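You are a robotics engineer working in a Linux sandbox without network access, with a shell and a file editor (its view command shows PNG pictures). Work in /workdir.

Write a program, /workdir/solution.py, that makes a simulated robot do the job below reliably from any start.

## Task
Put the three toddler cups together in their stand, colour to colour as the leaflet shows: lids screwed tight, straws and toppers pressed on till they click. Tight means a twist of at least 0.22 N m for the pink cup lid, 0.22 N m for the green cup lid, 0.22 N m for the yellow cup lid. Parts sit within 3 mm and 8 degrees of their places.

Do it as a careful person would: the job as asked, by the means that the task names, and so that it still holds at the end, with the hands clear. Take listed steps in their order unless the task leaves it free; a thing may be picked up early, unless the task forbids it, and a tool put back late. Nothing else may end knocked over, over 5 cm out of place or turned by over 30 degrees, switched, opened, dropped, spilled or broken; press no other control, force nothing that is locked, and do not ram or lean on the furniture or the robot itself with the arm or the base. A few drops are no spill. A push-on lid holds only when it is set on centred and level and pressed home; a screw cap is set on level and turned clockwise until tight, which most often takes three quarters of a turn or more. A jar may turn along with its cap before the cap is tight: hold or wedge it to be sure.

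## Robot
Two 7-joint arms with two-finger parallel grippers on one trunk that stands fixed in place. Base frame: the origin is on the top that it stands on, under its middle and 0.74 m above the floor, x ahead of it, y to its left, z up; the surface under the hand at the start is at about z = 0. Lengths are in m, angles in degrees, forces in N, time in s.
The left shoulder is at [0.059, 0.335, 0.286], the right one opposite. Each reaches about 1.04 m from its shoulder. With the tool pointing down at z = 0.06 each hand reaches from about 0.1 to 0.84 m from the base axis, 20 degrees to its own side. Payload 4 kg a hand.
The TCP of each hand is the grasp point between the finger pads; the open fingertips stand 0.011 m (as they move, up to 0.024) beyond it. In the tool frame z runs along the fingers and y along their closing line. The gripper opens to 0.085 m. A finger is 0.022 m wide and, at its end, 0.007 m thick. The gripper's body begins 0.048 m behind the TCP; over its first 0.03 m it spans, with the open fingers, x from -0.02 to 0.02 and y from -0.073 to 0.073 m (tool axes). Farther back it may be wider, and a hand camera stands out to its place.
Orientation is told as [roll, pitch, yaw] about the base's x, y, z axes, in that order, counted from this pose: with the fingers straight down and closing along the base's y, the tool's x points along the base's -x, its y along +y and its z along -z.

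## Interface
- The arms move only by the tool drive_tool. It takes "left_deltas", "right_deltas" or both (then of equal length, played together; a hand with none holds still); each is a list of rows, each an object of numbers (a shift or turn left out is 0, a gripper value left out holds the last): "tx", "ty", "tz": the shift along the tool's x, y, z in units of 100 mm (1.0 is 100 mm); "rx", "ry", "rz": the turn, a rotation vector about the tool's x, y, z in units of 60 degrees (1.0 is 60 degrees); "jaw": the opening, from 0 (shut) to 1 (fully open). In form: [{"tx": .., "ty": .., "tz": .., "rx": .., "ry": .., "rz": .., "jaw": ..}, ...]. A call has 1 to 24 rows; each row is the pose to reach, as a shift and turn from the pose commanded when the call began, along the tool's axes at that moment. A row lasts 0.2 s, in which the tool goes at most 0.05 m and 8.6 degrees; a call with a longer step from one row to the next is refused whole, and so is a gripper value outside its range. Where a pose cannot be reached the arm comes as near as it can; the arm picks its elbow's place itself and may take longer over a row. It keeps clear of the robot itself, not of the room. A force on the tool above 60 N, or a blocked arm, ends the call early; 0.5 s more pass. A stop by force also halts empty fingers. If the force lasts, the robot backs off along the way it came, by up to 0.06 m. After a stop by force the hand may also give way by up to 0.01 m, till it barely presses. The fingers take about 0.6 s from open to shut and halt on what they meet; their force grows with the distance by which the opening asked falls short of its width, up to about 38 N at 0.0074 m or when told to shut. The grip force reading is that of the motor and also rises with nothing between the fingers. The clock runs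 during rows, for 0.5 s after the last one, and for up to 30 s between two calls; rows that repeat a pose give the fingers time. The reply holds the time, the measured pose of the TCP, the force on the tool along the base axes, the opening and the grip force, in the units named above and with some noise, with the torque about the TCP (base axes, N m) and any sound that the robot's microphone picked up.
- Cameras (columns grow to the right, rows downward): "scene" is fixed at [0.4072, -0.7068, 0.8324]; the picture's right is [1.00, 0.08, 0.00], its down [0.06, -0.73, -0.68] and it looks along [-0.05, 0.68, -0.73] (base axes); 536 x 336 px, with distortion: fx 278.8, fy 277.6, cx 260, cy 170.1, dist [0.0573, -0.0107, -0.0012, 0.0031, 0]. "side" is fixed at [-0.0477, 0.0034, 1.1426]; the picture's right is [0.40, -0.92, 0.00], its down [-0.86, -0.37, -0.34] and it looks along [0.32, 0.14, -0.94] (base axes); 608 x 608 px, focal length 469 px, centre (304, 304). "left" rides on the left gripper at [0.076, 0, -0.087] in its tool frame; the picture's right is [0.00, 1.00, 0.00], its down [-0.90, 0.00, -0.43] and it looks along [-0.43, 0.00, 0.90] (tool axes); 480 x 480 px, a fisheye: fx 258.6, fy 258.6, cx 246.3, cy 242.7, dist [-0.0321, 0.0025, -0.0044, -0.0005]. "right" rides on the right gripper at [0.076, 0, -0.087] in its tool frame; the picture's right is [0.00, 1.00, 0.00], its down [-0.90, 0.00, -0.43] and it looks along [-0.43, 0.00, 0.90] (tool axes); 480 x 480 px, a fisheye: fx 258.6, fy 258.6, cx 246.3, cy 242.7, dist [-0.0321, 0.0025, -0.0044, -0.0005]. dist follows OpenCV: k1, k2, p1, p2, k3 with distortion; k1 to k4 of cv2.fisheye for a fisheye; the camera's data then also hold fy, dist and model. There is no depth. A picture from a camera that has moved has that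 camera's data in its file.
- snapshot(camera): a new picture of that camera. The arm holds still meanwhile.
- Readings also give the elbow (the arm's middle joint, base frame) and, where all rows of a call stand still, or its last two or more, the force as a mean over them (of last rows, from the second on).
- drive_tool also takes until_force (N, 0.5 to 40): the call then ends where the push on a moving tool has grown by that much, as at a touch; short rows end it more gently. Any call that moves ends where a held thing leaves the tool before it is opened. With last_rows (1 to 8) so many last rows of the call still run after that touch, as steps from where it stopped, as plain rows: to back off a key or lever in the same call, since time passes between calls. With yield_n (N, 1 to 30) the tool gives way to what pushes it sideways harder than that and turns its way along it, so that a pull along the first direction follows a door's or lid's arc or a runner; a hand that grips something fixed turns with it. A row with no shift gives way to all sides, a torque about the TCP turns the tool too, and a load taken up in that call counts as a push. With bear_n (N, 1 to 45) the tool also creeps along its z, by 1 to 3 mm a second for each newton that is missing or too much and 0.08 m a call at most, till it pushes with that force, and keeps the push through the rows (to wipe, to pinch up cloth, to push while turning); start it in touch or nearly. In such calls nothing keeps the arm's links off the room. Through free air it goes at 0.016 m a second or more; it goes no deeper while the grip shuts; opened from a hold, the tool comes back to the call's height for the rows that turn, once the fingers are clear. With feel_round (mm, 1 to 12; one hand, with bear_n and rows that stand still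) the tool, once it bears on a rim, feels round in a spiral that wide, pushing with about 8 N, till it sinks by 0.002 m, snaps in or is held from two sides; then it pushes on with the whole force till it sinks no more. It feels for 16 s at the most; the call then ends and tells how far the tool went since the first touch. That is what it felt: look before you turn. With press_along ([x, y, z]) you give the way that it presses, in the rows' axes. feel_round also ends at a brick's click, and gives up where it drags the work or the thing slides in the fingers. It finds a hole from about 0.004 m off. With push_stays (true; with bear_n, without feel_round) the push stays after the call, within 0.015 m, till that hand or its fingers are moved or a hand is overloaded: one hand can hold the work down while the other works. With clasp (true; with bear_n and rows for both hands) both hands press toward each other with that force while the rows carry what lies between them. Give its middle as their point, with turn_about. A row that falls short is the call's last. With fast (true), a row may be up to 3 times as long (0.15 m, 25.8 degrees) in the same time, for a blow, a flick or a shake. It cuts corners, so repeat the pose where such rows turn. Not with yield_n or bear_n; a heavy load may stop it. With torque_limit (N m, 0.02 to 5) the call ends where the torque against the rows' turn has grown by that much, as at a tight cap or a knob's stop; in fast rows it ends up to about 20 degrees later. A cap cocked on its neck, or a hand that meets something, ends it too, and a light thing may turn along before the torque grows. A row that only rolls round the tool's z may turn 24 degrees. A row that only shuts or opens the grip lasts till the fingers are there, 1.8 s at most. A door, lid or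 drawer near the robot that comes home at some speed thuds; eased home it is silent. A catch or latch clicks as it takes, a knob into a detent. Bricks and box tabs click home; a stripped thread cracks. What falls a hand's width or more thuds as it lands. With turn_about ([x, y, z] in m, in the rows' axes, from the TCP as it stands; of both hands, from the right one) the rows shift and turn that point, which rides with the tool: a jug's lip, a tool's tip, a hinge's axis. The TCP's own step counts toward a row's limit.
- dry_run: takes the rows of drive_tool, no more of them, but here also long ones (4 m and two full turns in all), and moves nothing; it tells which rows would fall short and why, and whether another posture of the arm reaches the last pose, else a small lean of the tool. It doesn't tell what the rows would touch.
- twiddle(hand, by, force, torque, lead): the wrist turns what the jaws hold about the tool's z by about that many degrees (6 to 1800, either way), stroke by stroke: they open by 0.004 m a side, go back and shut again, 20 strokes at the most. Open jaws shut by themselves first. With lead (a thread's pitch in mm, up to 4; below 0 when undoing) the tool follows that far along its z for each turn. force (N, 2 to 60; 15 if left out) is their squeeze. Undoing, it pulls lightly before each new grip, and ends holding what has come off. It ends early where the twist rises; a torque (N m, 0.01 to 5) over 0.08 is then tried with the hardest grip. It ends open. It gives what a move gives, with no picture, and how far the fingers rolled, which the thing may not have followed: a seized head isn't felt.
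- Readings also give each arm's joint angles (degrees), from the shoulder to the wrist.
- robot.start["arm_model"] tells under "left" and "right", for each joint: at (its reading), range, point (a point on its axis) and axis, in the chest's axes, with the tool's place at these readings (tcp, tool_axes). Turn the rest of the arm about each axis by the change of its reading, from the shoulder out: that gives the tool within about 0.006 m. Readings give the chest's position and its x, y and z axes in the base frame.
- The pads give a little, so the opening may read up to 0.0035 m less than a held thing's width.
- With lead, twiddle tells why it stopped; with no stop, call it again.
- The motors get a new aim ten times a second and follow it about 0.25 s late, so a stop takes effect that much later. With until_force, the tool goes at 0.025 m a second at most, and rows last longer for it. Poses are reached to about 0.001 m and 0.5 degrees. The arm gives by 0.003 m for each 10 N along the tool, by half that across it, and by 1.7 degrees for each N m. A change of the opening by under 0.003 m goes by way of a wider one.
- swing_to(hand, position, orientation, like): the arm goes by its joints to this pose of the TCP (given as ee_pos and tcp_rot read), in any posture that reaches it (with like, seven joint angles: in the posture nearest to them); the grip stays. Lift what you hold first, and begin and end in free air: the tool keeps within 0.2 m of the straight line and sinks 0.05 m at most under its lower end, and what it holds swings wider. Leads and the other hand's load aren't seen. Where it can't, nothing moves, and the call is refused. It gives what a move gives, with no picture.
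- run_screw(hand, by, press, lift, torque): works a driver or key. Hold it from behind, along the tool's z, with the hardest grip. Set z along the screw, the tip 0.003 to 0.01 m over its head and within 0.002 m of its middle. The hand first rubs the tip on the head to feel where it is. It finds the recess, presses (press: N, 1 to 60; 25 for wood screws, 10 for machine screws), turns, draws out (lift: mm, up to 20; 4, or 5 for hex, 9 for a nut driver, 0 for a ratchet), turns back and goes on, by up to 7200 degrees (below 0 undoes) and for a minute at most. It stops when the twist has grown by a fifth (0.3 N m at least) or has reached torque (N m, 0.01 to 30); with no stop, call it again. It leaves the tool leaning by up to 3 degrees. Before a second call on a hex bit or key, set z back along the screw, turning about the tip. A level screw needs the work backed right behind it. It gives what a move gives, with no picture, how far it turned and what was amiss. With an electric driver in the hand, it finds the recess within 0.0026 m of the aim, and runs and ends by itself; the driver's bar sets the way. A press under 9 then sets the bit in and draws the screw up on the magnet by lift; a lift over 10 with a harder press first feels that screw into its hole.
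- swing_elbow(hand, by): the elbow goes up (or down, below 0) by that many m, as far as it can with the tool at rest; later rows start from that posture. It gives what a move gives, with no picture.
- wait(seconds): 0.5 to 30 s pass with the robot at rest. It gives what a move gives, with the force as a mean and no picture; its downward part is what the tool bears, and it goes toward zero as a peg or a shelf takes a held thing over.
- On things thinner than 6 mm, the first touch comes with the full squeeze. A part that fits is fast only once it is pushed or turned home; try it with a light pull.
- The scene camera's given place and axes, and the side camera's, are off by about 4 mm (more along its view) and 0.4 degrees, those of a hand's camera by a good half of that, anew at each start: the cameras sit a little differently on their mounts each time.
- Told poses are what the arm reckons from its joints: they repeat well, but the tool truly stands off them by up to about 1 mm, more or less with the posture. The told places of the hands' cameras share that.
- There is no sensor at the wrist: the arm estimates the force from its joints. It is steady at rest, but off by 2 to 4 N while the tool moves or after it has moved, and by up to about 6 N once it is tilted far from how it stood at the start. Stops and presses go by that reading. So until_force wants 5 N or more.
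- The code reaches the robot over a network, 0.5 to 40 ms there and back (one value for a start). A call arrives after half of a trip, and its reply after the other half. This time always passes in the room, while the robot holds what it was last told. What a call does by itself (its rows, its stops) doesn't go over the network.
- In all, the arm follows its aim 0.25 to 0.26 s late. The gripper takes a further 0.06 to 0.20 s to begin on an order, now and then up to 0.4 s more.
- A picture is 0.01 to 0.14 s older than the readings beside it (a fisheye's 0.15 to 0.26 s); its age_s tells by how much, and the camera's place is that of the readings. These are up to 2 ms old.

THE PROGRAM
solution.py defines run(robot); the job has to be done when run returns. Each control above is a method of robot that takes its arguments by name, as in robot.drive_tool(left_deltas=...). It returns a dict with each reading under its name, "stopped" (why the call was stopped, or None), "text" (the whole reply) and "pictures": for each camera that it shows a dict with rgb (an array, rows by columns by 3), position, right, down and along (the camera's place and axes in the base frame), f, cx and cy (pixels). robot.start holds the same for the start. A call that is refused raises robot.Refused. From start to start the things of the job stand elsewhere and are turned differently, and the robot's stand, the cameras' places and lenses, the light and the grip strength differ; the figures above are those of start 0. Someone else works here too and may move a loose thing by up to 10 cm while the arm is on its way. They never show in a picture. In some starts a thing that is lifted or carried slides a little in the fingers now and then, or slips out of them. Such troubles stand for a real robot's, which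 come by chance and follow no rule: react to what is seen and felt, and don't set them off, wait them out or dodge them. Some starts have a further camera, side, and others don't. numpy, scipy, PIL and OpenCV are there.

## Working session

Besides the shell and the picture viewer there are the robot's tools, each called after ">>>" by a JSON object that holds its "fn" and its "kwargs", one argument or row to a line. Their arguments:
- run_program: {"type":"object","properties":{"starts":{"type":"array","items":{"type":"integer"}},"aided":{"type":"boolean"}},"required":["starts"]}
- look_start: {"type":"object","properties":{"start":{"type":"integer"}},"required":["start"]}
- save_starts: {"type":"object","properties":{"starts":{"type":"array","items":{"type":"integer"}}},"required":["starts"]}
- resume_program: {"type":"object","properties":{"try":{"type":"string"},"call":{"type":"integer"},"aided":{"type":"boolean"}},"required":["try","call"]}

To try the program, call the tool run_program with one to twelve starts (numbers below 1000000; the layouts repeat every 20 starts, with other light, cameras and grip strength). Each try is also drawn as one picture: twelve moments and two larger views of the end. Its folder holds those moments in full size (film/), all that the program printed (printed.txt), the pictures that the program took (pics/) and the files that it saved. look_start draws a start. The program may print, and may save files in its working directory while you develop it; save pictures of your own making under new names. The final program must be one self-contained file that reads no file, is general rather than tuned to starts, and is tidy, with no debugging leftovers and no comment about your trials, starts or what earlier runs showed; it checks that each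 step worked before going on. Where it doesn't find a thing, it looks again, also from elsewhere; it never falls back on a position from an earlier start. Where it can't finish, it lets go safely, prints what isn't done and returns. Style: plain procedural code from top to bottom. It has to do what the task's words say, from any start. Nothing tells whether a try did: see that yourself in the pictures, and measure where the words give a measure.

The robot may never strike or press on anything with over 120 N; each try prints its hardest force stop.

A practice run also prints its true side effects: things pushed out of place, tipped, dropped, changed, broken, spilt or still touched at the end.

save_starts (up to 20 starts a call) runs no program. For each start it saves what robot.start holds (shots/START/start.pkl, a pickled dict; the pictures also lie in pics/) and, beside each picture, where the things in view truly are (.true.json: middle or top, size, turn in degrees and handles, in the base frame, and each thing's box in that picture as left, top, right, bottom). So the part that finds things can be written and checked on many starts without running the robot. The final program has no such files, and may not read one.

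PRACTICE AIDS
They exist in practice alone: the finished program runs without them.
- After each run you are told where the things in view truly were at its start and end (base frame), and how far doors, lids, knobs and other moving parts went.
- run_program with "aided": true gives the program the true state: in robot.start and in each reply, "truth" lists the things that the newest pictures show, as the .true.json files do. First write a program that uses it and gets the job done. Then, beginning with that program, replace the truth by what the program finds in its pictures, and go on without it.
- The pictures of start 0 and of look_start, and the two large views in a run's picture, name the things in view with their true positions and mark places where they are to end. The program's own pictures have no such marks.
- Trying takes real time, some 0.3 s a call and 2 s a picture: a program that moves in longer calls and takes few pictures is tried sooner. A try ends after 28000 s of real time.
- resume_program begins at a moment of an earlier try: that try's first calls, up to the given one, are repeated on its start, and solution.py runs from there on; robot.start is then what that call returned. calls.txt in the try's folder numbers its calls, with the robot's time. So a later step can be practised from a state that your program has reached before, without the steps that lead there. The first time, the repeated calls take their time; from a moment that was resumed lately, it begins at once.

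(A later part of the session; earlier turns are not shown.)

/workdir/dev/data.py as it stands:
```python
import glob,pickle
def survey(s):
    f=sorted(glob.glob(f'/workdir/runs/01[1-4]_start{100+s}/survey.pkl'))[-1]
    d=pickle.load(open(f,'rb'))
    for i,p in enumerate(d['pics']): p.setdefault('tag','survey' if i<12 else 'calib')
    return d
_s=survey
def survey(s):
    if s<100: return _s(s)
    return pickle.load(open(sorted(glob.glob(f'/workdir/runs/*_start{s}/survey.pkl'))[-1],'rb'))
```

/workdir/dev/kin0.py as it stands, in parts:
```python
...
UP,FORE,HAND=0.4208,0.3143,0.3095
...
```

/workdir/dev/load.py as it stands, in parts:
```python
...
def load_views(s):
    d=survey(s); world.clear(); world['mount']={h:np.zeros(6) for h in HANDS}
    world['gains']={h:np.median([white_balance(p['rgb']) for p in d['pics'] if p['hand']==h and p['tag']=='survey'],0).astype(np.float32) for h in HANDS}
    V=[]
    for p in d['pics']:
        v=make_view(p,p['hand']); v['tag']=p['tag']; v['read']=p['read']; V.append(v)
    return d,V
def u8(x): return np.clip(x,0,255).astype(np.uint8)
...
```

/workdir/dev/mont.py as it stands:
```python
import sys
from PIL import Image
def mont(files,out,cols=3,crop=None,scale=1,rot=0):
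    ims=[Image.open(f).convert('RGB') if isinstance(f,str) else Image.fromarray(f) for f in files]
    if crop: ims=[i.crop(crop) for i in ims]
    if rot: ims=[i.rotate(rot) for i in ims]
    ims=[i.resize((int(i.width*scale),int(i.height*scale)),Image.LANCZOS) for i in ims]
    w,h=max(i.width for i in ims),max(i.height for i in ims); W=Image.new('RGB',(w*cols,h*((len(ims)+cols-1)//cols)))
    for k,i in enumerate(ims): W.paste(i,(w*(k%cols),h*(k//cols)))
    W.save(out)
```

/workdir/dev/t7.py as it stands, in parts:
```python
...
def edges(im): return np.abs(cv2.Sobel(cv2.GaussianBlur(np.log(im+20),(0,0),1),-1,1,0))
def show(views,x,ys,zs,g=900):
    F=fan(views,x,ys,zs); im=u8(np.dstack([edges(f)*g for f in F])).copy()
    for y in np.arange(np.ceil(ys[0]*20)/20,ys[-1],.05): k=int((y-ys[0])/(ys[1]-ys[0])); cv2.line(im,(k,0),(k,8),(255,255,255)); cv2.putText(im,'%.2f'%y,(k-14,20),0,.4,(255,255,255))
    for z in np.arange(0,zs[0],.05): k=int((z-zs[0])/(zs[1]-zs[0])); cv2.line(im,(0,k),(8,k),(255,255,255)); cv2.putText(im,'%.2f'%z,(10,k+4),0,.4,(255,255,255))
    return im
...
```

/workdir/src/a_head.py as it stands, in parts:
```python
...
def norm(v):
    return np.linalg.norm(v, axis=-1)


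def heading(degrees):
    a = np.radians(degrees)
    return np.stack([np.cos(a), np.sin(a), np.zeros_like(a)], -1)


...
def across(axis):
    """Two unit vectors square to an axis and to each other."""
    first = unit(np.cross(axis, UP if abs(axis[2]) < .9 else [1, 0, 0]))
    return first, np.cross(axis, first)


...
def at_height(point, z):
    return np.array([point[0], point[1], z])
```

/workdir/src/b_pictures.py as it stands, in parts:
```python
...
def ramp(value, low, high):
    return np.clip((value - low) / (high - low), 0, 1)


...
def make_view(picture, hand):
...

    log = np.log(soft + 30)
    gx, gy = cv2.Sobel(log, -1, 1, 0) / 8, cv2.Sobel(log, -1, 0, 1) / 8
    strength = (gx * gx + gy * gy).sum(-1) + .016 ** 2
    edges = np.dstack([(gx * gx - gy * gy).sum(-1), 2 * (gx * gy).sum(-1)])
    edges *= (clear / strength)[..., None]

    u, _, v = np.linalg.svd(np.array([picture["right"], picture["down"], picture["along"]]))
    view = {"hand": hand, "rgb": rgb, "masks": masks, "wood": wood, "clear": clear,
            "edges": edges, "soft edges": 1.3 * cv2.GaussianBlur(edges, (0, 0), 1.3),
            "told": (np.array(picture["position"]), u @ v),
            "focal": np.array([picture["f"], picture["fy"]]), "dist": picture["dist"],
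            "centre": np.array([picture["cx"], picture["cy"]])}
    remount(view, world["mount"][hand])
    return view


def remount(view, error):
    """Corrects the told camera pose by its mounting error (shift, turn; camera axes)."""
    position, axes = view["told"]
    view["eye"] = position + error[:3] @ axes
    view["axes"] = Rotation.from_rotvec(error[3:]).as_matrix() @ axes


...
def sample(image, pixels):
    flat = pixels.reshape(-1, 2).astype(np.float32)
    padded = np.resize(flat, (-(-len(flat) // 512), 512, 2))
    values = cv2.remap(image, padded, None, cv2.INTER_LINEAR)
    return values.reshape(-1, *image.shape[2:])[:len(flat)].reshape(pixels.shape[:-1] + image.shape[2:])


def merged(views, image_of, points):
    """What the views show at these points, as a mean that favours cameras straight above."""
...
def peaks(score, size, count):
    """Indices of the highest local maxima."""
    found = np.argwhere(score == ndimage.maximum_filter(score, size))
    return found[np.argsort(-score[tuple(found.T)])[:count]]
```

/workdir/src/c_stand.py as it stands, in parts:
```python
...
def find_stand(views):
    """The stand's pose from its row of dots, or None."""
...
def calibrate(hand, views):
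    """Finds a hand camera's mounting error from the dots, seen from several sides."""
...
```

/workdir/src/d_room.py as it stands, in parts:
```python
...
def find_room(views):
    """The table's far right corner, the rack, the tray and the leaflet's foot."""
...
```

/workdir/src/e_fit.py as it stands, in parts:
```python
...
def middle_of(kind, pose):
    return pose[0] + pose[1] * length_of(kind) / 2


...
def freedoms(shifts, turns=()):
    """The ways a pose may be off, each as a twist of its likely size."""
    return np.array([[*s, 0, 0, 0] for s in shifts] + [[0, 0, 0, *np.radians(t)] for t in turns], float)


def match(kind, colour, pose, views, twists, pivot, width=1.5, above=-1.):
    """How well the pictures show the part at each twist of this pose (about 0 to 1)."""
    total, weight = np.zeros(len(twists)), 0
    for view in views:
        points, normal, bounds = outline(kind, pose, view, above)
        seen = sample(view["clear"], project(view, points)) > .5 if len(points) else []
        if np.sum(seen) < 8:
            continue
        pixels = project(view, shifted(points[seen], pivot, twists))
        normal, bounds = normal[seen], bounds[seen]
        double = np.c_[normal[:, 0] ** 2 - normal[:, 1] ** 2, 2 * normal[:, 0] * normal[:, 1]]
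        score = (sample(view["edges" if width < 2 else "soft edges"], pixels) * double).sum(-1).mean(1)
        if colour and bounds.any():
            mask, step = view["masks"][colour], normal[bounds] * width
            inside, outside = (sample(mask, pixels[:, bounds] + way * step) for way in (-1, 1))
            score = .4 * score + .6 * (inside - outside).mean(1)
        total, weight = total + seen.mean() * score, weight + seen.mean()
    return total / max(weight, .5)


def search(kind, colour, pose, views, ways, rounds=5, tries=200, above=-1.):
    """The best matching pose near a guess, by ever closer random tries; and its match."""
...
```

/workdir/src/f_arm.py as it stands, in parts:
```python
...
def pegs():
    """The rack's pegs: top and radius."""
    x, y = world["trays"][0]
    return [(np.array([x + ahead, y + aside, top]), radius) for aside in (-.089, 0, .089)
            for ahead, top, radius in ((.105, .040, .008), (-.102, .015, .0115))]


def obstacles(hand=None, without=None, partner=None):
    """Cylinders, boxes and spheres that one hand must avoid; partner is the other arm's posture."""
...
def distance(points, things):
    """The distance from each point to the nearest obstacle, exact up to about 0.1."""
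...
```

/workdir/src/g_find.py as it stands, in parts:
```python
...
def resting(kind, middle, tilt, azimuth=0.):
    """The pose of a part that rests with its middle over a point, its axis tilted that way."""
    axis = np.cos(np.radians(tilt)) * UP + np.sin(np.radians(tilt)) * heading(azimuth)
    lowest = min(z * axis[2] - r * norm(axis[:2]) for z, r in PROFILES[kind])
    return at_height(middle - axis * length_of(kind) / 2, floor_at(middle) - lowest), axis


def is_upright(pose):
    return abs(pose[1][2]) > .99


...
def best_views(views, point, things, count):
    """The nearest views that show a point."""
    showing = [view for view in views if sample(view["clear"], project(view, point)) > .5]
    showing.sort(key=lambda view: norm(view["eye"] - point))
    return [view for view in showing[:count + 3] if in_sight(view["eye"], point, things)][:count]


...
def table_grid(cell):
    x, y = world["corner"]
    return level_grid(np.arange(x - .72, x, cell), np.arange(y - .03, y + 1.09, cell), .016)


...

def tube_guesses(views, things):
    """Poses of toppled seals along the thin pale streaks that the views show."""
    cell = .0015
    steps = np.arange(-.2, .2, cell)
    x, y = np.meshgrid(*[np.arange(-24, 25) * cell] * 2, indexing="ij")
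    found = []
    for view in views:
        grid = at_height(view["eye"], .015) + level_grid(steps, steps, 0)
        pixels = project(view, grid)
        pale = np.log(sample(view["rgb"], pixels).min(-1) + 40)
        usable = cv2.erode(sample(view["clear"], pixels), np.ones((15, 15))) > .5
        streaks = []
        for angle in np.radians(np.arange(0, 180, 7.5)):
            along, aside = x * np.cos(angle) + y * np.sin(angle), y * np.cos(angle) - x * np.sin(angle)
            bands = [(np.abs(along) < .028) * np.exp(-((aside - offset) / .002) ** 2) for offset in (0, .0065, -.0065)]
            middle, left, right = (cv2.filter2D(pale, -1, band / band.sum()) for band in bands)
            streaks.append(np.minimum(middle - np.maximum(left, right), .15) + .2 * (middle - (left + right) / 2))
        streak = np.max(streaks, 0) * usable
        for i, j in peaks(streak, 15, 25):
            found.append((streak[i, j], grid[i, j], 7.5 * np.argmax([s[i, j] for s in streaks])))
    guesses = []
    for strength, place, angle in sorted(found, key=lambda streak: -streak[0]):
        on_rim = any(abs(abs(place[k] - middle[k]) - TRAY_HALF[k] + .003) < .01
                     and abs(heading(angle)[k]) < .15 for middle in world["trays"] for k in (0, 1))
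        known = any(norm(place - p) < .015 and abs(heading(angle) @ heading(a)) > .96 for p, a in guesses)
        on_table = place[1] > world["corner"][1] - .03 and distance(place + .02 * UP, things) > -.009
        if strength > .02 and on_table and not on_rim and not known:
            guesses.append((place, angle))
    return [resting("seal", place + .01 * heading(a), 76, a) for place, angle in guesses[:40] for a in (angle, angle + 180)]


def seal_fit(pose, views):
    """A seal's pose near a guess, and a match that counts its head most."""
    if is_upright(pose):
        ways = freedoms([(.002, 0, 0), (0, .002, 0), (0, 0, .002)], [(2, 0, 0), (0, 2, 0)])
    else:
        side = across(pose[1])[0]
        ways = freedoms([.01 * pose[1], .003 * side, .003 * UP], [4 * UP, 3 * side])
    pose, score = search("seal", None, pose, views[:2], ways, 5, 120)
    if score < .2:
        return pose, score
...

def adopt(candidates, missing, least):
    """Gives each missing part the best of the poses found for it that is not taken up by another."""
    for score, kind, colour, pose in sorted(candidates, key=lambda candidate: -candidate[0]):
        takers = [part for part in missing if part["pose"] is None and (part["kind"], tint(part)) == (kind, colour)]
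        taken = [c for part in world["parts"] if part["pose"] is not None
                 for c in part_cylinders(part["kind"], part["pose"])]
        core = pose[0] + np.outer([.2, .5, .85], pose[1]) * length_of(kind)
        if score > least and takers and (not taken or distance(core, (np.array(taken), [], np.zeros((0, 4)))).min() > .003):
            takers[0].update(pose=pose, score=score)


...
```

View /workdir/v/a.png

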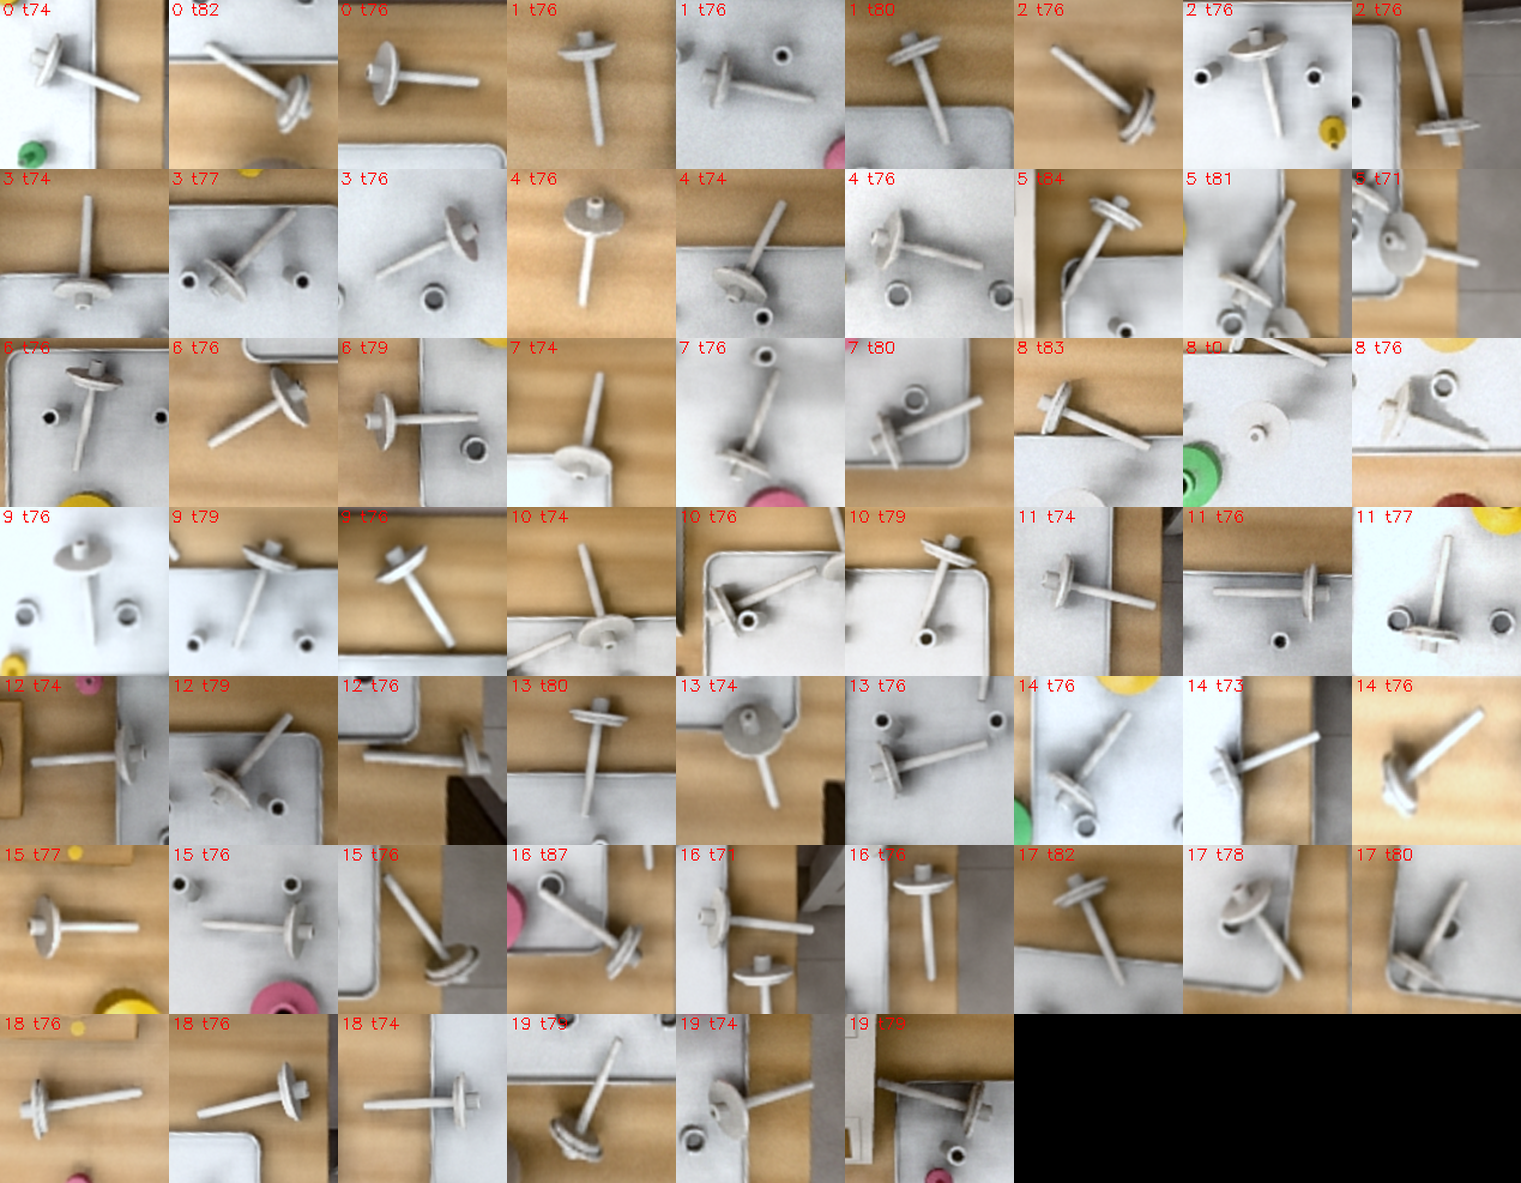

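```bash
cd /workdir && python3 - <<'E'
s=open('src/g_find.py').read()
a=s.index('def tube_guesses'); b=s.index('def adopt')
s=s[:a]+'''def tube_guesses(views, things):
    """Poses of toppled seals along the thin pale streaks that the views show."""
    cell = .002
    grid = table_grid(cell)
    x, y = np.meshgrid(*[np.arange(-9, 10) * cell] * 2, indexing="ij")
    layers = [merged(views, lambda view: np.log(view["rgb"].min(-1) + 40), grid * [1, 1, z / .016]).astype(np.float32)
              for z in (.010, .015, .020)]
    pale = merged(views, lambda view: view["pale"], grid).astype(np.float32)
    best, best_azimuth = np.zeros(pale.shape), np.zeros(pale.shape)
    for azimuth in np.arange(0, 360, 6):
        ux, uy, _ = heading(azimuth)
        bands = [(np.abs(x * ux + y * uy) < .011) * np.exp(-((y * ux - x * uy - offset) / .0016) ** 2)
                 for offset in (0, .0052, -.0052)]

        def streak(layer, ahead):
            middle, left, right = (cv2.filter2D(layer, -1, band / band.sum()) for band in bands)
            ridge = np.clip(middle - np.maximum(left, right) + .15 * np.abs(left - right), -.02, .08)
            return np.roll(ridge * ramp(pale, .2, .5), np.round(np.array([ux, uy]) * -ahead / cell).astype(int), (0, 1))

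        tube = np.array([streak(layer, ahead) for layer, ahead in zip(layers, (-.036, -.015, .006))])
        score = tube.mean(0) + tube.min(0) - np.maximum(streak(layers[0], -.068), 0)
        best_azimuth[score > best] = azimuth
        best = np.maximum(best, score)
    found = [(grid[i, j], best_azimuth[i, j]) for i, j in peaks(best, 11, 60) if best[i, j] > .01]
    found = [(place, azimuth) for place, azimuth in found if distance(place + .02 * UP, things) > -.009][:20]
    return [resting("seal", place + shift * heading(azimuth), 76, azimuth + back)
            for place, azimuth in found for shift, back in ((0, 0), (-.02, 180))]


def seal_fit(pose, views):
    """A seal's pose near a guess, and its match."""
    if is_upright(pose):
        ways = freedoms([(.002, 0, 0), (0, .002, 0), (0, 0, .002)], [(2, 0, 0), (0, 2, 0)])
    else:
        side = across(pose[1])[0]
        ways = freedoms([.008 * pose[1], .002 * side, .002 * UP], [3 * UP, 3 * side])
    pose, score = search("seal", None, pose, views[:2], ways, 5, 120)
    return search("seal", None, pose, views, .3 * ways, 3, 120) if score > .15 else (pose, score)


'''+s[b:]
open('src/g_find.py','w').write(s)
s=open('src/b_pictures.py').read()
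s=s.replace('''"wood": wood, "clear": clear,
''','''"wood": wood, "clear": clear,
            "pale": ramp(np.ptp([r, g, b], axis=0), .3, .15) * ramp(soft.max(-1), 70, 100),
''')
open('src/b_pictures.py','w').write(s)
s=open('src/e_fit.py').read()
s=s.replace('''        score = (sample(view["edges" if width < 2 else "soft edges"], pixels) * double).sum(-1).mean(1)
        if colour and bounds.any():
''','''        edges = (sample(view["edges" if width < 2 else "soft edges"], pixels) * double).sum(-1)
        score = edges.mean(1)
        tube = (points[seen] - pose[0]) @ pose[1] < .079
        if kind == "seal" and 20 < tube.sum() < len(tube) - 8:
            pale = sample(view["pale"], pixels[:, tube] - width * normal[tube]).mean(1)
            halves = np.array([edges[:, tube].mean(1), edges[:, ~tube].mean(1)])
            score = (halves.mean(0) + halves.min(0)) / 2 * ramp(pale, .1, .6)
        elif colour and bounds.any():
''')
open('src/e_fit.py','w').write(s)
E
cat > dev/u5.py <<'E'
exec(open('dev/load.py').read())
for s in map(int,sys.argv[1:]):
    d,V=load_views(s); V=[v for v in V if v['tag']=='survey']
    world['stand']=find_stand(V); find_room(V); world['parts']=[]; things=obstacles()
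    t0=time.time(); G=tube_guesses(V,things); t1=time.time()
    T=[np.array(t['centre']) for t in d['truth'] if 'seal' in t['name']]
    G+=[(at_height(top, TRAY_FLOOR), UP) for top, _ in pegs()]
    F=[seal_fit(g,best_views(V,middle_of('seal',g),things,3)) for g in G]
    out=[]
    for t in T:
        k=[i for i,f in enumerate(F) if norm((middle_of('seal',f[0])-t)[:2])<.009]
        out.append(f"{max(F[i][1] for i in k):.2f}@{k[0]}" if k else f'MISS({min(norm((middle_of("seal",g)-t)[:2]) for g in G)*1000:.0f})')
    far=[f[1] for f in F if min(norm((middle_of('seal',f[0])-t)[:2]) for t in T)>.04]
    mid=[f[1] for f in F if .009<min(norm((middle_of('seal',f[0])-t)[:2]) for t in T)<.04]
    print(s,f'{t1-t0:.0f}s {time.time()-t1:.0f}s',out,'false %.2f near %.2f'%(max(far),max(mid,default=0)),len(G),flush=True)
E
export OMP_NUM_THREADS=1 OPENBLAS_NUM_THREADS=1; (python3 dev/u5.py 0 1 2 3 4 5 6 7 8 9 > v/o1.txt 2>&1 &  python3 dev/u5.py 10 11 12 13 14 15 16 17 18 19 > v/o2.txt 2>&1; wait); cat v/o1.txt v/o2.txt
```

```text
0 9s 5s ['MISS(104)', 'MISS(88)', 'MISS(113)'] false 0.25 near 0.00 46
1 10s 5s ['0.54@18', 'MISS(29)', '0.56@14'] false 0.21 near 0.21 46
2 11s 4s ['MISS(192)', 'MISS(42)', '0.60@3'] false 0.15 near 0.36 46
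3 9s 5s ['0.62@32', 'MISS(44)', 'MISS(42)'] false 0.21 near 0.43 46
4 9s 4s ['MISS(156)', 'MISS(55)', 'MISS(42)'] false 0.26 near 0.00 46
5 8s 3s ['0.51@1', 'MISS(18)', 'MISS(75)'] false 0.14 near 0.25 46
6 8s 4s ['MISS(24)', 'MISS(116)', 'MISS(51)'] false 0.31 near 0.02 46
7 9s 6s ['0.72@7', '0.44@2', 'MISS(22)'] false 0.45 near 0.32 46
8 10s 5s ['MISS(74)', '0.32@42', 'MISS(29)'] false 0.31 near 0.01 46
9 8s 4s ['MISS(45)', 'MISS(61)', 'MISS(121)'] false 0.20 near 0.00 46
10 9s 4s ['MISS(82)', 'MISS(25)', 'MISS(40)'] false 0.19 near 0.15 46
11 9s 6s ['MISS(97)', '0.49@1', 'MISS(40)'] false 0.14 near 0.14 46
12 10s 4s ['MISS(101)', 'MISS(42)', 'MISS(87)'] false 0.15 near 0.13 46
13 10s 5s ['MISS(74)', 'MISS(83)', 'MISS(41)'] false 0.38 near 0.00 46
14 9s 3s ['MISS(58)', 'MISS(112)', 'MISS(127)'] false 0.23 near 0.00 46
15 7s 3s ['0.51@15', 'MISS(45)', '0.53@2'] false 0.22 near 0.22 46
16 7s 4s ['MISS(50)', '0.61@25', '0.15@39'] false 0.29 near 0.26 46
17 8s 5s ['0.15@11', 'MISS(21)', 'MISS(26)'] false 0.22 near 0.18 46
18 8s 4s ['MISS(162)', '0.56@34', '0.53@24'] false 0.30 near 0.39 46
19 7s 4s ['MISS(70)', 'MISS(64)', '0.50@6'] false 0.27 near 0.25 46
```

```bash
cd /workdir && cat > dev/u6.py <<'E'
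exec(open('dev/load.py').read())
ims=[]
for s in (0,9):
    d,V=load_views(s); V=[v for v in V if v['tag']=='survey']
    world['stand']=find_stand(V); find_room(V); world['parts']=[]; things=obstacles()
    grid=table_grid(.002)
    L=merged(V, lambda view: np.log(view["rgb"].min(-1) + 40), grid); P=merged(V,lambda v:v['pale'],grid)
    im=np.dstack([u8((L-4.2)*170)]*3).copy()
    for g in tube_guesses(V,things)[::2]:
        a,b=[((p-grid[0,0])/.002)[1::-1].astype(int) for p in (g[0],g[0]+g[1]*.08)]
        cv2.circle(im,tuple(map(int,b)),2,(255,0,0),-1); cv2.line(im,tuple(map(int,a)),tuple(map(int,b)),(0,0,255))
    ims+=[im,np.dstack([u8(P*255)]*3)]
mont(ims,'v/a.png',cols=2,scale=1.35)
E
python3 dev/u6.py && echo ok
```

```text
ok
```

View /workdir/v/a.png

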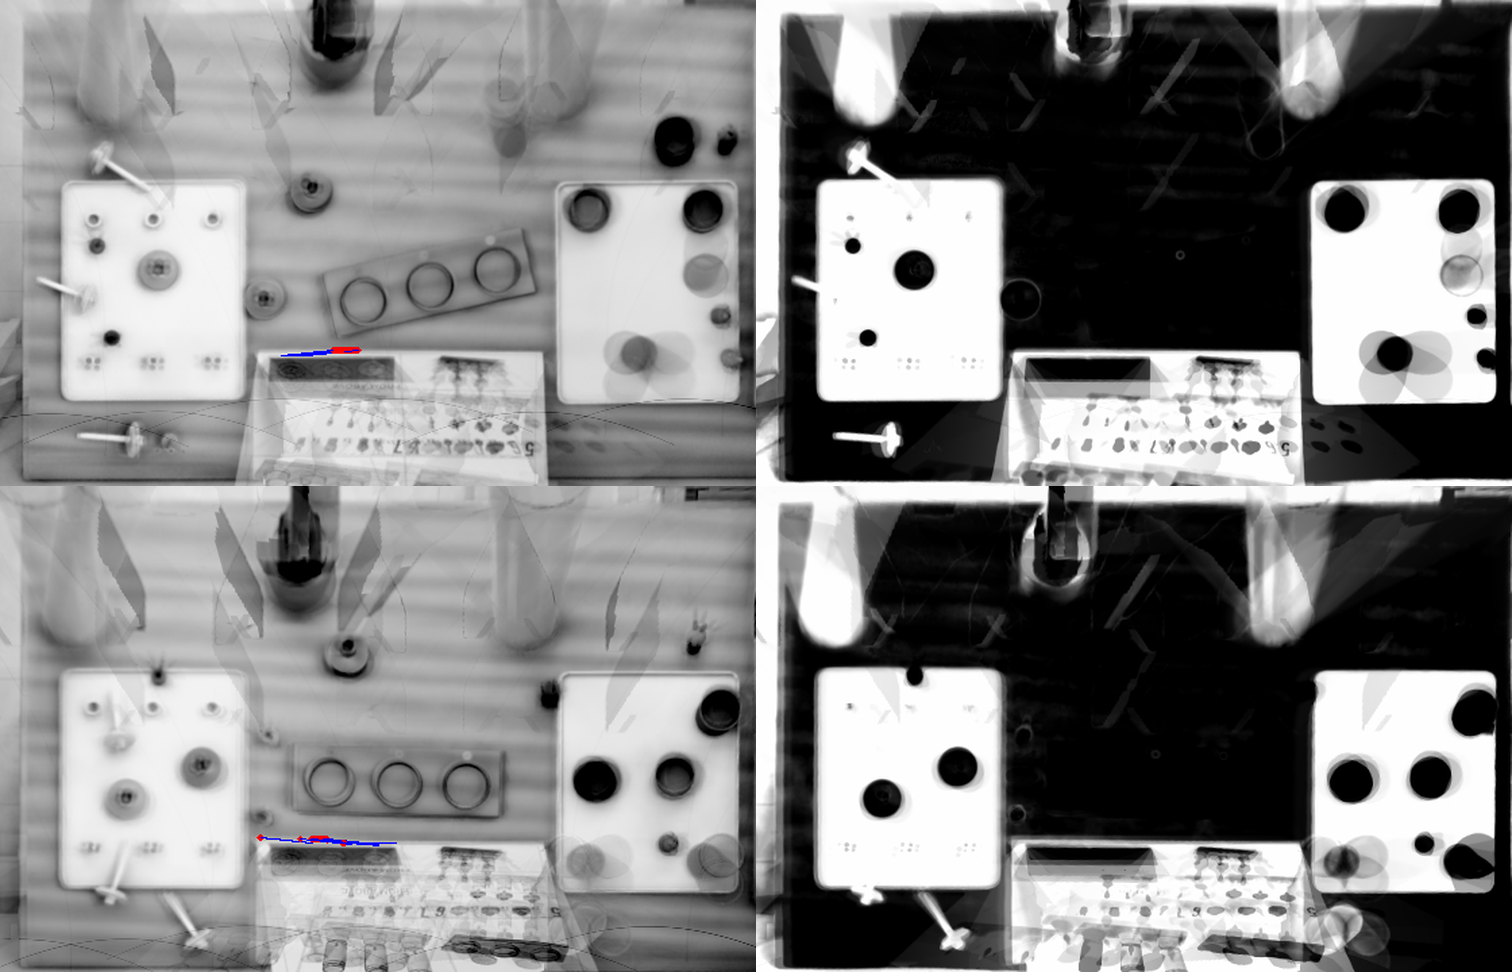

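```bash
cd /workdir && cat > dev/u7.py <<'E'
exec(open('dev/load.py').read())
for s in range(0,20,3):
    st=pickle.load(open(f'shots/{s}/start.pkl','rb'))
    for h in HANDS:
        R=Rotation.from_euler('xyz',st[h+'_tcp_rot'],degrees=True).as_matrix()@FINGERS_DOWN; P=st['pictures'][h]
        print(s,h,(np.array(P['position'])-st[h+'_ee_pos'])@R,np.array(P['along'])@R,np.array(P['right'])@R,P['f'],P['cx'],P['cy'],st['chest position'])
print(st.keys(), st['arm_model']['left'])
E
python3 dev/u7.py
```

```text
0 left [ 0.0749  0.0005 -0.0877] [-0.4304  0.0016  0.9027] [-0.0008  1.     -0.0021] 258.6 246.3 242.7 [-0.0001, 0.0, 0.2858]
0 right [ 0.0758 -0.0003 -0.0871] [-0.4306  0.0016  0.9026] [-0.0015  1.     -0.0025] 258.6 246.3 242.7 [-0.0001, 0.0, 0.2858]
3 left [ 0.0756 -0.0007 -0.0877] [-0.4297  0.0003  0.9029] [0.0017 1.     0.0004] 258.6 246.3 242.7 [-0.0, -0.0001, 0.2858]
3 right [ 0.0757  0.0001 -0.0869] [-0.4301  0.001   0.9028] [ 0.0015  1.     -0.0003] 258.6 246.3 242.7 [-0.0, -0.0001, 0.2858]
6 left [ 0.0769 -0.0006 -0.0877] [-0.431  -0.0006  0.9023] [-0.0007  1.      0.0004] 258.6 246.3 242.7 [0.0, -0.0001, 0.2859]
6 right [ 0.0758  0.0004 -0.087 ] [-0.4314 -0.0002  0.9021] [-0.0013  1.     -0.0004] 258.6 246.3 242.7 [0.0, -0.0001, 0.2859]
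9 left [ 0.0765 -0.0001 -0.0881] [-0.4296 -0.0012  0.9031] [-0.0012  1.      0.0008] 258.6 246.3 242.7 [-0.0001, 0.0, 0.2858]
9 right [ 0.0755  0.0001 -0.0873] [-0.4301 -0.0004  0.9028] [-0.0006  1.      0.0002] 258.6 246.3 242.7 [-0.0001, 0.0, 0.2858]
12 left [ 0.0752  0.0008 -0.0874] [-0.4303 -0.0008  0.9026] [-0.0007  1.      0.0006] 258.6 246.3 242.7 [-0.0001, 0.0001, 0.2857]
12 right [ 0.0759 -0.0003 -0.0873] [-0.4302  0.0002  0.9028] [-0.0006  1.     -0.0005] 258.6 246.3 242.7 [-0.0001, 0.0001, 0.2857]
15 left [ 0.0752  0.001  -0.0881] [-0.43   -0.0001  0.9028] [-0.0014  1.     -0.0005] 258.6 246.3 242.7 [0.0, -0.0001, 0.2859]
15 right [ 0.0758 -0.0004 -0.087 ] [-0.4308  0.0004  0.9025] [-0.0002  1.     -0.0006] 258.6 246.3 242.7 [0.0, -0.0001, 0.2859]
18 left [ 0.0759 -0.0004 -0.0875] [-0.4313 -0.0006  0.9022] [-0.0007  1.      0.0003] 258.6 246.3 242.7 [0.0001, 0.0001, 0.2858]
18 right [ 0.076   0.0002 -0.0869] [-0.4317  0.0004  0.902 ] [-0.0005  1.     -0.0007] 258.6 246.3 242.7 [0.0001, 0.0001, 0.2858]
dict_keys(['stopped', 'text', 'time_s', 'left_ee_pos', 'left_tcp_rot', 'left_ft_force', 'left_torque', 'left_width', 'left_grip_force', 'left_joint angles', 'left_elbow', 'right_ee_pos', 'right_tcp_rot', 'right_ft_force', 'right_torque', 'right_width', 'right_grip_force', 'right_joint angles', 'right_elbow', 'chest position', 'chest axes', 'pictures', 'arm_model']) {'at': [-16.21, 12.83, 24.51, 84.69, -5.32, 83.65, -139.39], 'range': [[-175.0, 175.0], [-126.0, 126.0], [-175.0, 175.0], [2.0, 145.0], [-175.0, 175.0], [-117.0, 117.0], [-175.0, 175.0]], 'point': [[0.06, 0.33, -0.1283], [0.0585, 0.3352, 0.0], [0.1016, 0.3543, 0.2052], [0.1505, 0.3625, 0.4097], [0.3115, 0.4929, 0.386], [0.3914, 0.5615, 0.3742], [0.3915, 0.5614, 0.2068]], 'axis': [[0.0, 0.0, -1.0], [-0.2791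, 0.9603, 0.0], [0.2133, 0.062, 0.975], [-0.6423, 0.7609, 0.0921], [0.7527, 0.6489, -0.111], [-0.653, 0.7574, 0.0], [-0.0002, -0.0002, -1.0]], 'slides': [False, False, False, False, False, False, False], 'tcp': [0.3914, 0.5613, 0.0647], 'tool_axes': [[-1.0, -0.0026, 0.0002], [-0.0026, 1.0, -0.0002], [-0.0002, -0.0002, -1.0]]}
```

```bash
cd /workdir && cat > dev/u7.py <<'E'
exec(open('dev/load.py').read())
for s in (120,126):
  d=survey(s)
  for P in d['pics'][::2]:
    h=P['hand']; st=P['read']
    R=Rotation.from_euler('xyz',st[h+'_tcp_rot'],degrees=True).as_matrix()@FINGERS_DOWN
    print(s,h,P['tag'],(np.array(P['position'])-st[h+'_ee_pos'])@R,np.array(P['along'])@R,np.array(P['right'])@R, st[h+'_tcp_rot'])
E
python3 dev/u7.py
```

```text
120 left survey [ 0.0756  0.0009 -0.0877] [-0.4316 -0.0005  0.9021] [-0.0004  1.      0.0003] [0.2, 0.2, -179.8]
120 left survey [ 0.0757  0.001  -0.0877] [-0.4305 -0.0013  0.9026] [0.0003 1.     0.0015] [0.0, 0.0, 179.8]
120 left calib [ 0.0767  0.0001 -0.0878] [-0.4303 -0.0002  0.9027] [0.0006 1.     0.0004] [0.0, 0.2, 82.1]
120 left calib [ 0.0761  0.001  -0.0878] [-0.4311 -0.0001  0.9024] [-0.0004  1.     -0.0001] [0.1, -0.1, 142.1]
120 left calib [ 0.0748 -0.0001 -0.0879] [-0.4293 -0.0005  0.9032] [0.0003 1.     0.0008] [0.2, 0.1, -98.0]
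120 left low [ 0.0761  0.0008 -0.0878] [-0.4307  0.0002  0.9024] [0.0005 1.     0.0001] [-0.1, 0.0, 142.1]
120 left elbow [ 0.0761  0.0009 -0.088 ] [-0.4318 -0.      0.902 ] [-0.0004  1.     -0.0002] [0.0, -0.2, 141.8]
120 left tilt [ 0.0759  0.0009 -0.0879] [-0.4311 -0.0005  0.9024] [-0.0004  1.      0.0003] [-0.2, -25.2, 142.3]
120 right survey [ 0.0756  0.0001 -0.0871] [-0.4306 -0.0007  0.9025] [-0.0009  1.      0.0004] [-0.2, 0.0, 180.0]
120 right calib [ 0.0758 -0.0003 -0.0869] [-0.4301 -0.0012  0.9029] [0.0001 1.     0.0014] [0.1, 0.1, -117.0]
120 right calib [ 0.0754  0.0003 -0.0867] [-0.4321 -0.0009  0.9019] [-0.0005  1.      0.0008] [-0.1, 0.0, 123.1]
120 right calib [ 0.076  -0.0002 -0.0868] [-0.4296 -0.0001  0.9031] [0.0004 0.9999 0.0003] [0.2, -0.1, -57.1]
120 right low [ 0.0759  0.0003 -0.087 ] [-0.4298 -0.0001  0.9029] [-0.0008  1.     -0.0002] [0.0, 0.0, 3.3]
120 right low [ 0.0756 -0.0001 -0.0872] [-0.4308  0.0007  0.9025] [ 0.0001  1.     -0.0007] [-0.1, -0.2, 123.1]
120 right elbow [ 0.0754 -0.0001 -0.087 ] [-0.4294 -0.0015  0.9031] [-0.0005  1.      0.0015] [-0.1, -0.1, -117.0]
120 right tilt [ 0.0755 -0.0003 -0.087 ] [-0.4289 -0.0012  0.9034] [-0.0007  1.      0.001 ] [0.3, 35.0, -116.7]
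126 left survey [ 0.0749  0.0001 -0.0878] [-0.4303  0.0007  0.9027] [-0.0012  1.     -0.0014] [-0.1, 0.0, 179.9]
126 left survey [ 0.0748  0.0001 -0.0875] [-0.4304  0.0006  0.9026] [-0.0013  1.     -0.0012] [-0.1, 0.0, 179.9]
126 left calib [ 0.0761  0.001  -0.0876] [-0.4292 -0.0012  0.9033] [-0.0011  0.9999  0.0008] [0.2, 0.1, 76.2]
126 left calib [ 0.0752  0.001  -0.0875] [-0.4297 -0.0003  0.9031] [-0.0011  1.     -0.0003] [0.1, -0.1, 135.9]
126 left calib [ 0.0754 -0.0007 -0.0876] [-0.4307  0.0006  0.9025] [ 0.0003  1.     -0.0005] [0.2, -0.1, -103.8]
126 left low [ 0.0753  0.0013 -0.0876] [-0.4296  0.0007  0.903 ] [-0.0011  1.0001 -0.0013] [-0.2, 0.0, 136.3]
126 left elbow [ 0.0755  0.0009 -0.0877] [-0.4304  0.0005  0.9027] [-0.0011  1.     -0.0011] [0.0, 0.0, 136.1]
126 left tilt [ 0.0751  0.0006 -0.0875] [-0.4296 -0.0001  0.9031] [-0.0002  1.      0.    ] [-0.1, -24.9, 136.1]
126 right survey [ 0.0758  0.     -0.0873] [-0.4304  0.0003  0.9027] [-0.0009  1.     -0.0008] [0.0, 0.1, -180.0]
126 right calib [ 0.0757 -0.0001 -0.0872] [-0.4307  0.0002  0.9025] [-0.0003  0.9999 -0.0004] [0.0, 0.1, -119.2]
126 right calib [ 0.0751 -0.0004 -0.0869] [-0.429   0.0003  0.9033] [-0.0004  1.     -0.0006] [-0.2, -0.1, 120.8]
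126 right calib [ 0.0757  0.0003 -0.0873] [-0.4304 -0.0009  0.9026] [-0.0012  1.      0.0003] [0.0, -0.2, -59.3]
126 right low [ 0.0756  0.0001 -0.087 ] [-0.4305 -0.0013  0.9025] [-0.0004  1.      0.0011] [0.1, 0.1, 0.8]
126 right low [ 0.0755 -0.0002 -0.0871] [-0.4299 -0.0005  0.9029] [-0.0009  1.      0.0001] [-0.1, 0.0, 120.9]
126 right elbow [ 0.0758 -0.0001 -0.087 ] [-0.4318  0.0002  0.9021] [-0.0002  1.     -0.0003] [-0.1, -0.1, -119.2]
126 right tilt [ 0.0757  0.0003 -0.0872] [-0.4309  0.0012  0.9024] [-0.0008  1.     -0.0017] [0.2, 34.9, -118.9]
```

```bash
cd /workdir && cat > dev/u8.py <<'E'
exec(open('dev/load.py').read())
for s in (120,126,135):
  for mode in 'BA':
    d,V=load_views(s); st0=find_stand([v for v in V if v['tag']=='survey'])
    if mode=='A':
        for v in V:
            h=v['hand']; R=Rotation.from_euler('xyz',v['read'][h+'_tcp_rot'],degrees=True).as_matrix()@FINGERS_DOWN
            M=np.array([[0,1,0],[-.90267,0,-.43034],[-.43034,0,.90267]]); R=v['told'][1].T@M
            v['told']=(np.array(v['read'][h+'_ee_pos'])+R@[.0758,0,-.087],v['told'][1]); remount(v,np.zeros(6))
    for h in HANDS:
        world['stand']=st0; R=[v for v in V if v['hand']==h and v['tag'] in('survey','calib','low')]; calibrate(h,R); calibrate(h,R); fit,S=world['debug']
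        print(s,mode,h,'rms %.3f'%(np.sqrt(np.mean(fit.fun[:-6]**2))*.3),world['mount'][h]*1000,world['stand']*[1000,1000,1])
  t=[t for t in d['truth'] if 'stand' in t['name']][0]; print('truth',(np.array(t['centre'])+.006*heading(t['yaw']+90.))*1000,t['yaw'])
E
python3 dev/u8.py
```

```text
120 B left rms 0.124 [-0.2759  0.3317  6.701   0.543  -3.2628 -3.979 ] [356.4433 143.4773 282.6355]
120 B right rms 0.119 [ 0.5826  0.4999 -1.2686  0.3317  1.1529 -1.8218] [356.372  144.7647 282.6697]
120 A left rms 0.114 [-0.3189  0.9827  5.9576 -0.411  -3.3249 -4.4852] [356.7625 144.3101 282.6166]
120 A right rms 0.117 [ 0.5187  0.3704 -1.2223  0.9074  0.8452 -1.6881] [356.5906 144.5156 282.6827]
truth [356.8462 144.3497  13.    ] -77.0
126 B left rms 0.164 [ 0.9969  0.2096  4.6254  3.2293 -1.8818 -1.5977] [343.3844  99.1452 272.1167]
126 B right rms 0.186 [ 2.0954 -0.5242 -2.5495  1.9987  3.4806  0.5514] [344.517  100.0625 272.2075]
126 A left rms 0.169 [ 1.3295  0.6829  4.0903  2.5152 -0.7508 -1.5366] [344.3145  99.4525 272.1004]
126 A right rms 0.176 [ 1.8863 -0.4203 -2.516   2.5322  2.978   0.0201] [344.3729  99.9187 272.1935]
truth [343.9963  99.2094  13.    ] -88.0
135 B left rms 0.178 [ 1.7879 -0.1489  2.0014 -1.0889 -0.6738  0.3813] [290.0765 -50.5871 267.5243]
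135 B right rms 0.125 [0.0012 0.8608 2.6808 1.2403 4.1747 1.0597] [291.4532 -49.7291 267.5657]
135 A left rms 0.166 [ 1.9407 -0.2938  1.2954  1.0735 -0.128   0.1257] [291.0434 -50.4867 267.4951]
135 A right rms 0.163 [0.0103 1.0325 2.6821 0.8874 4.0554 0.0238] [291.4878 -50.0057 267.5128]
truth [291.9963 -50.2094  13.    ] -92.0
```

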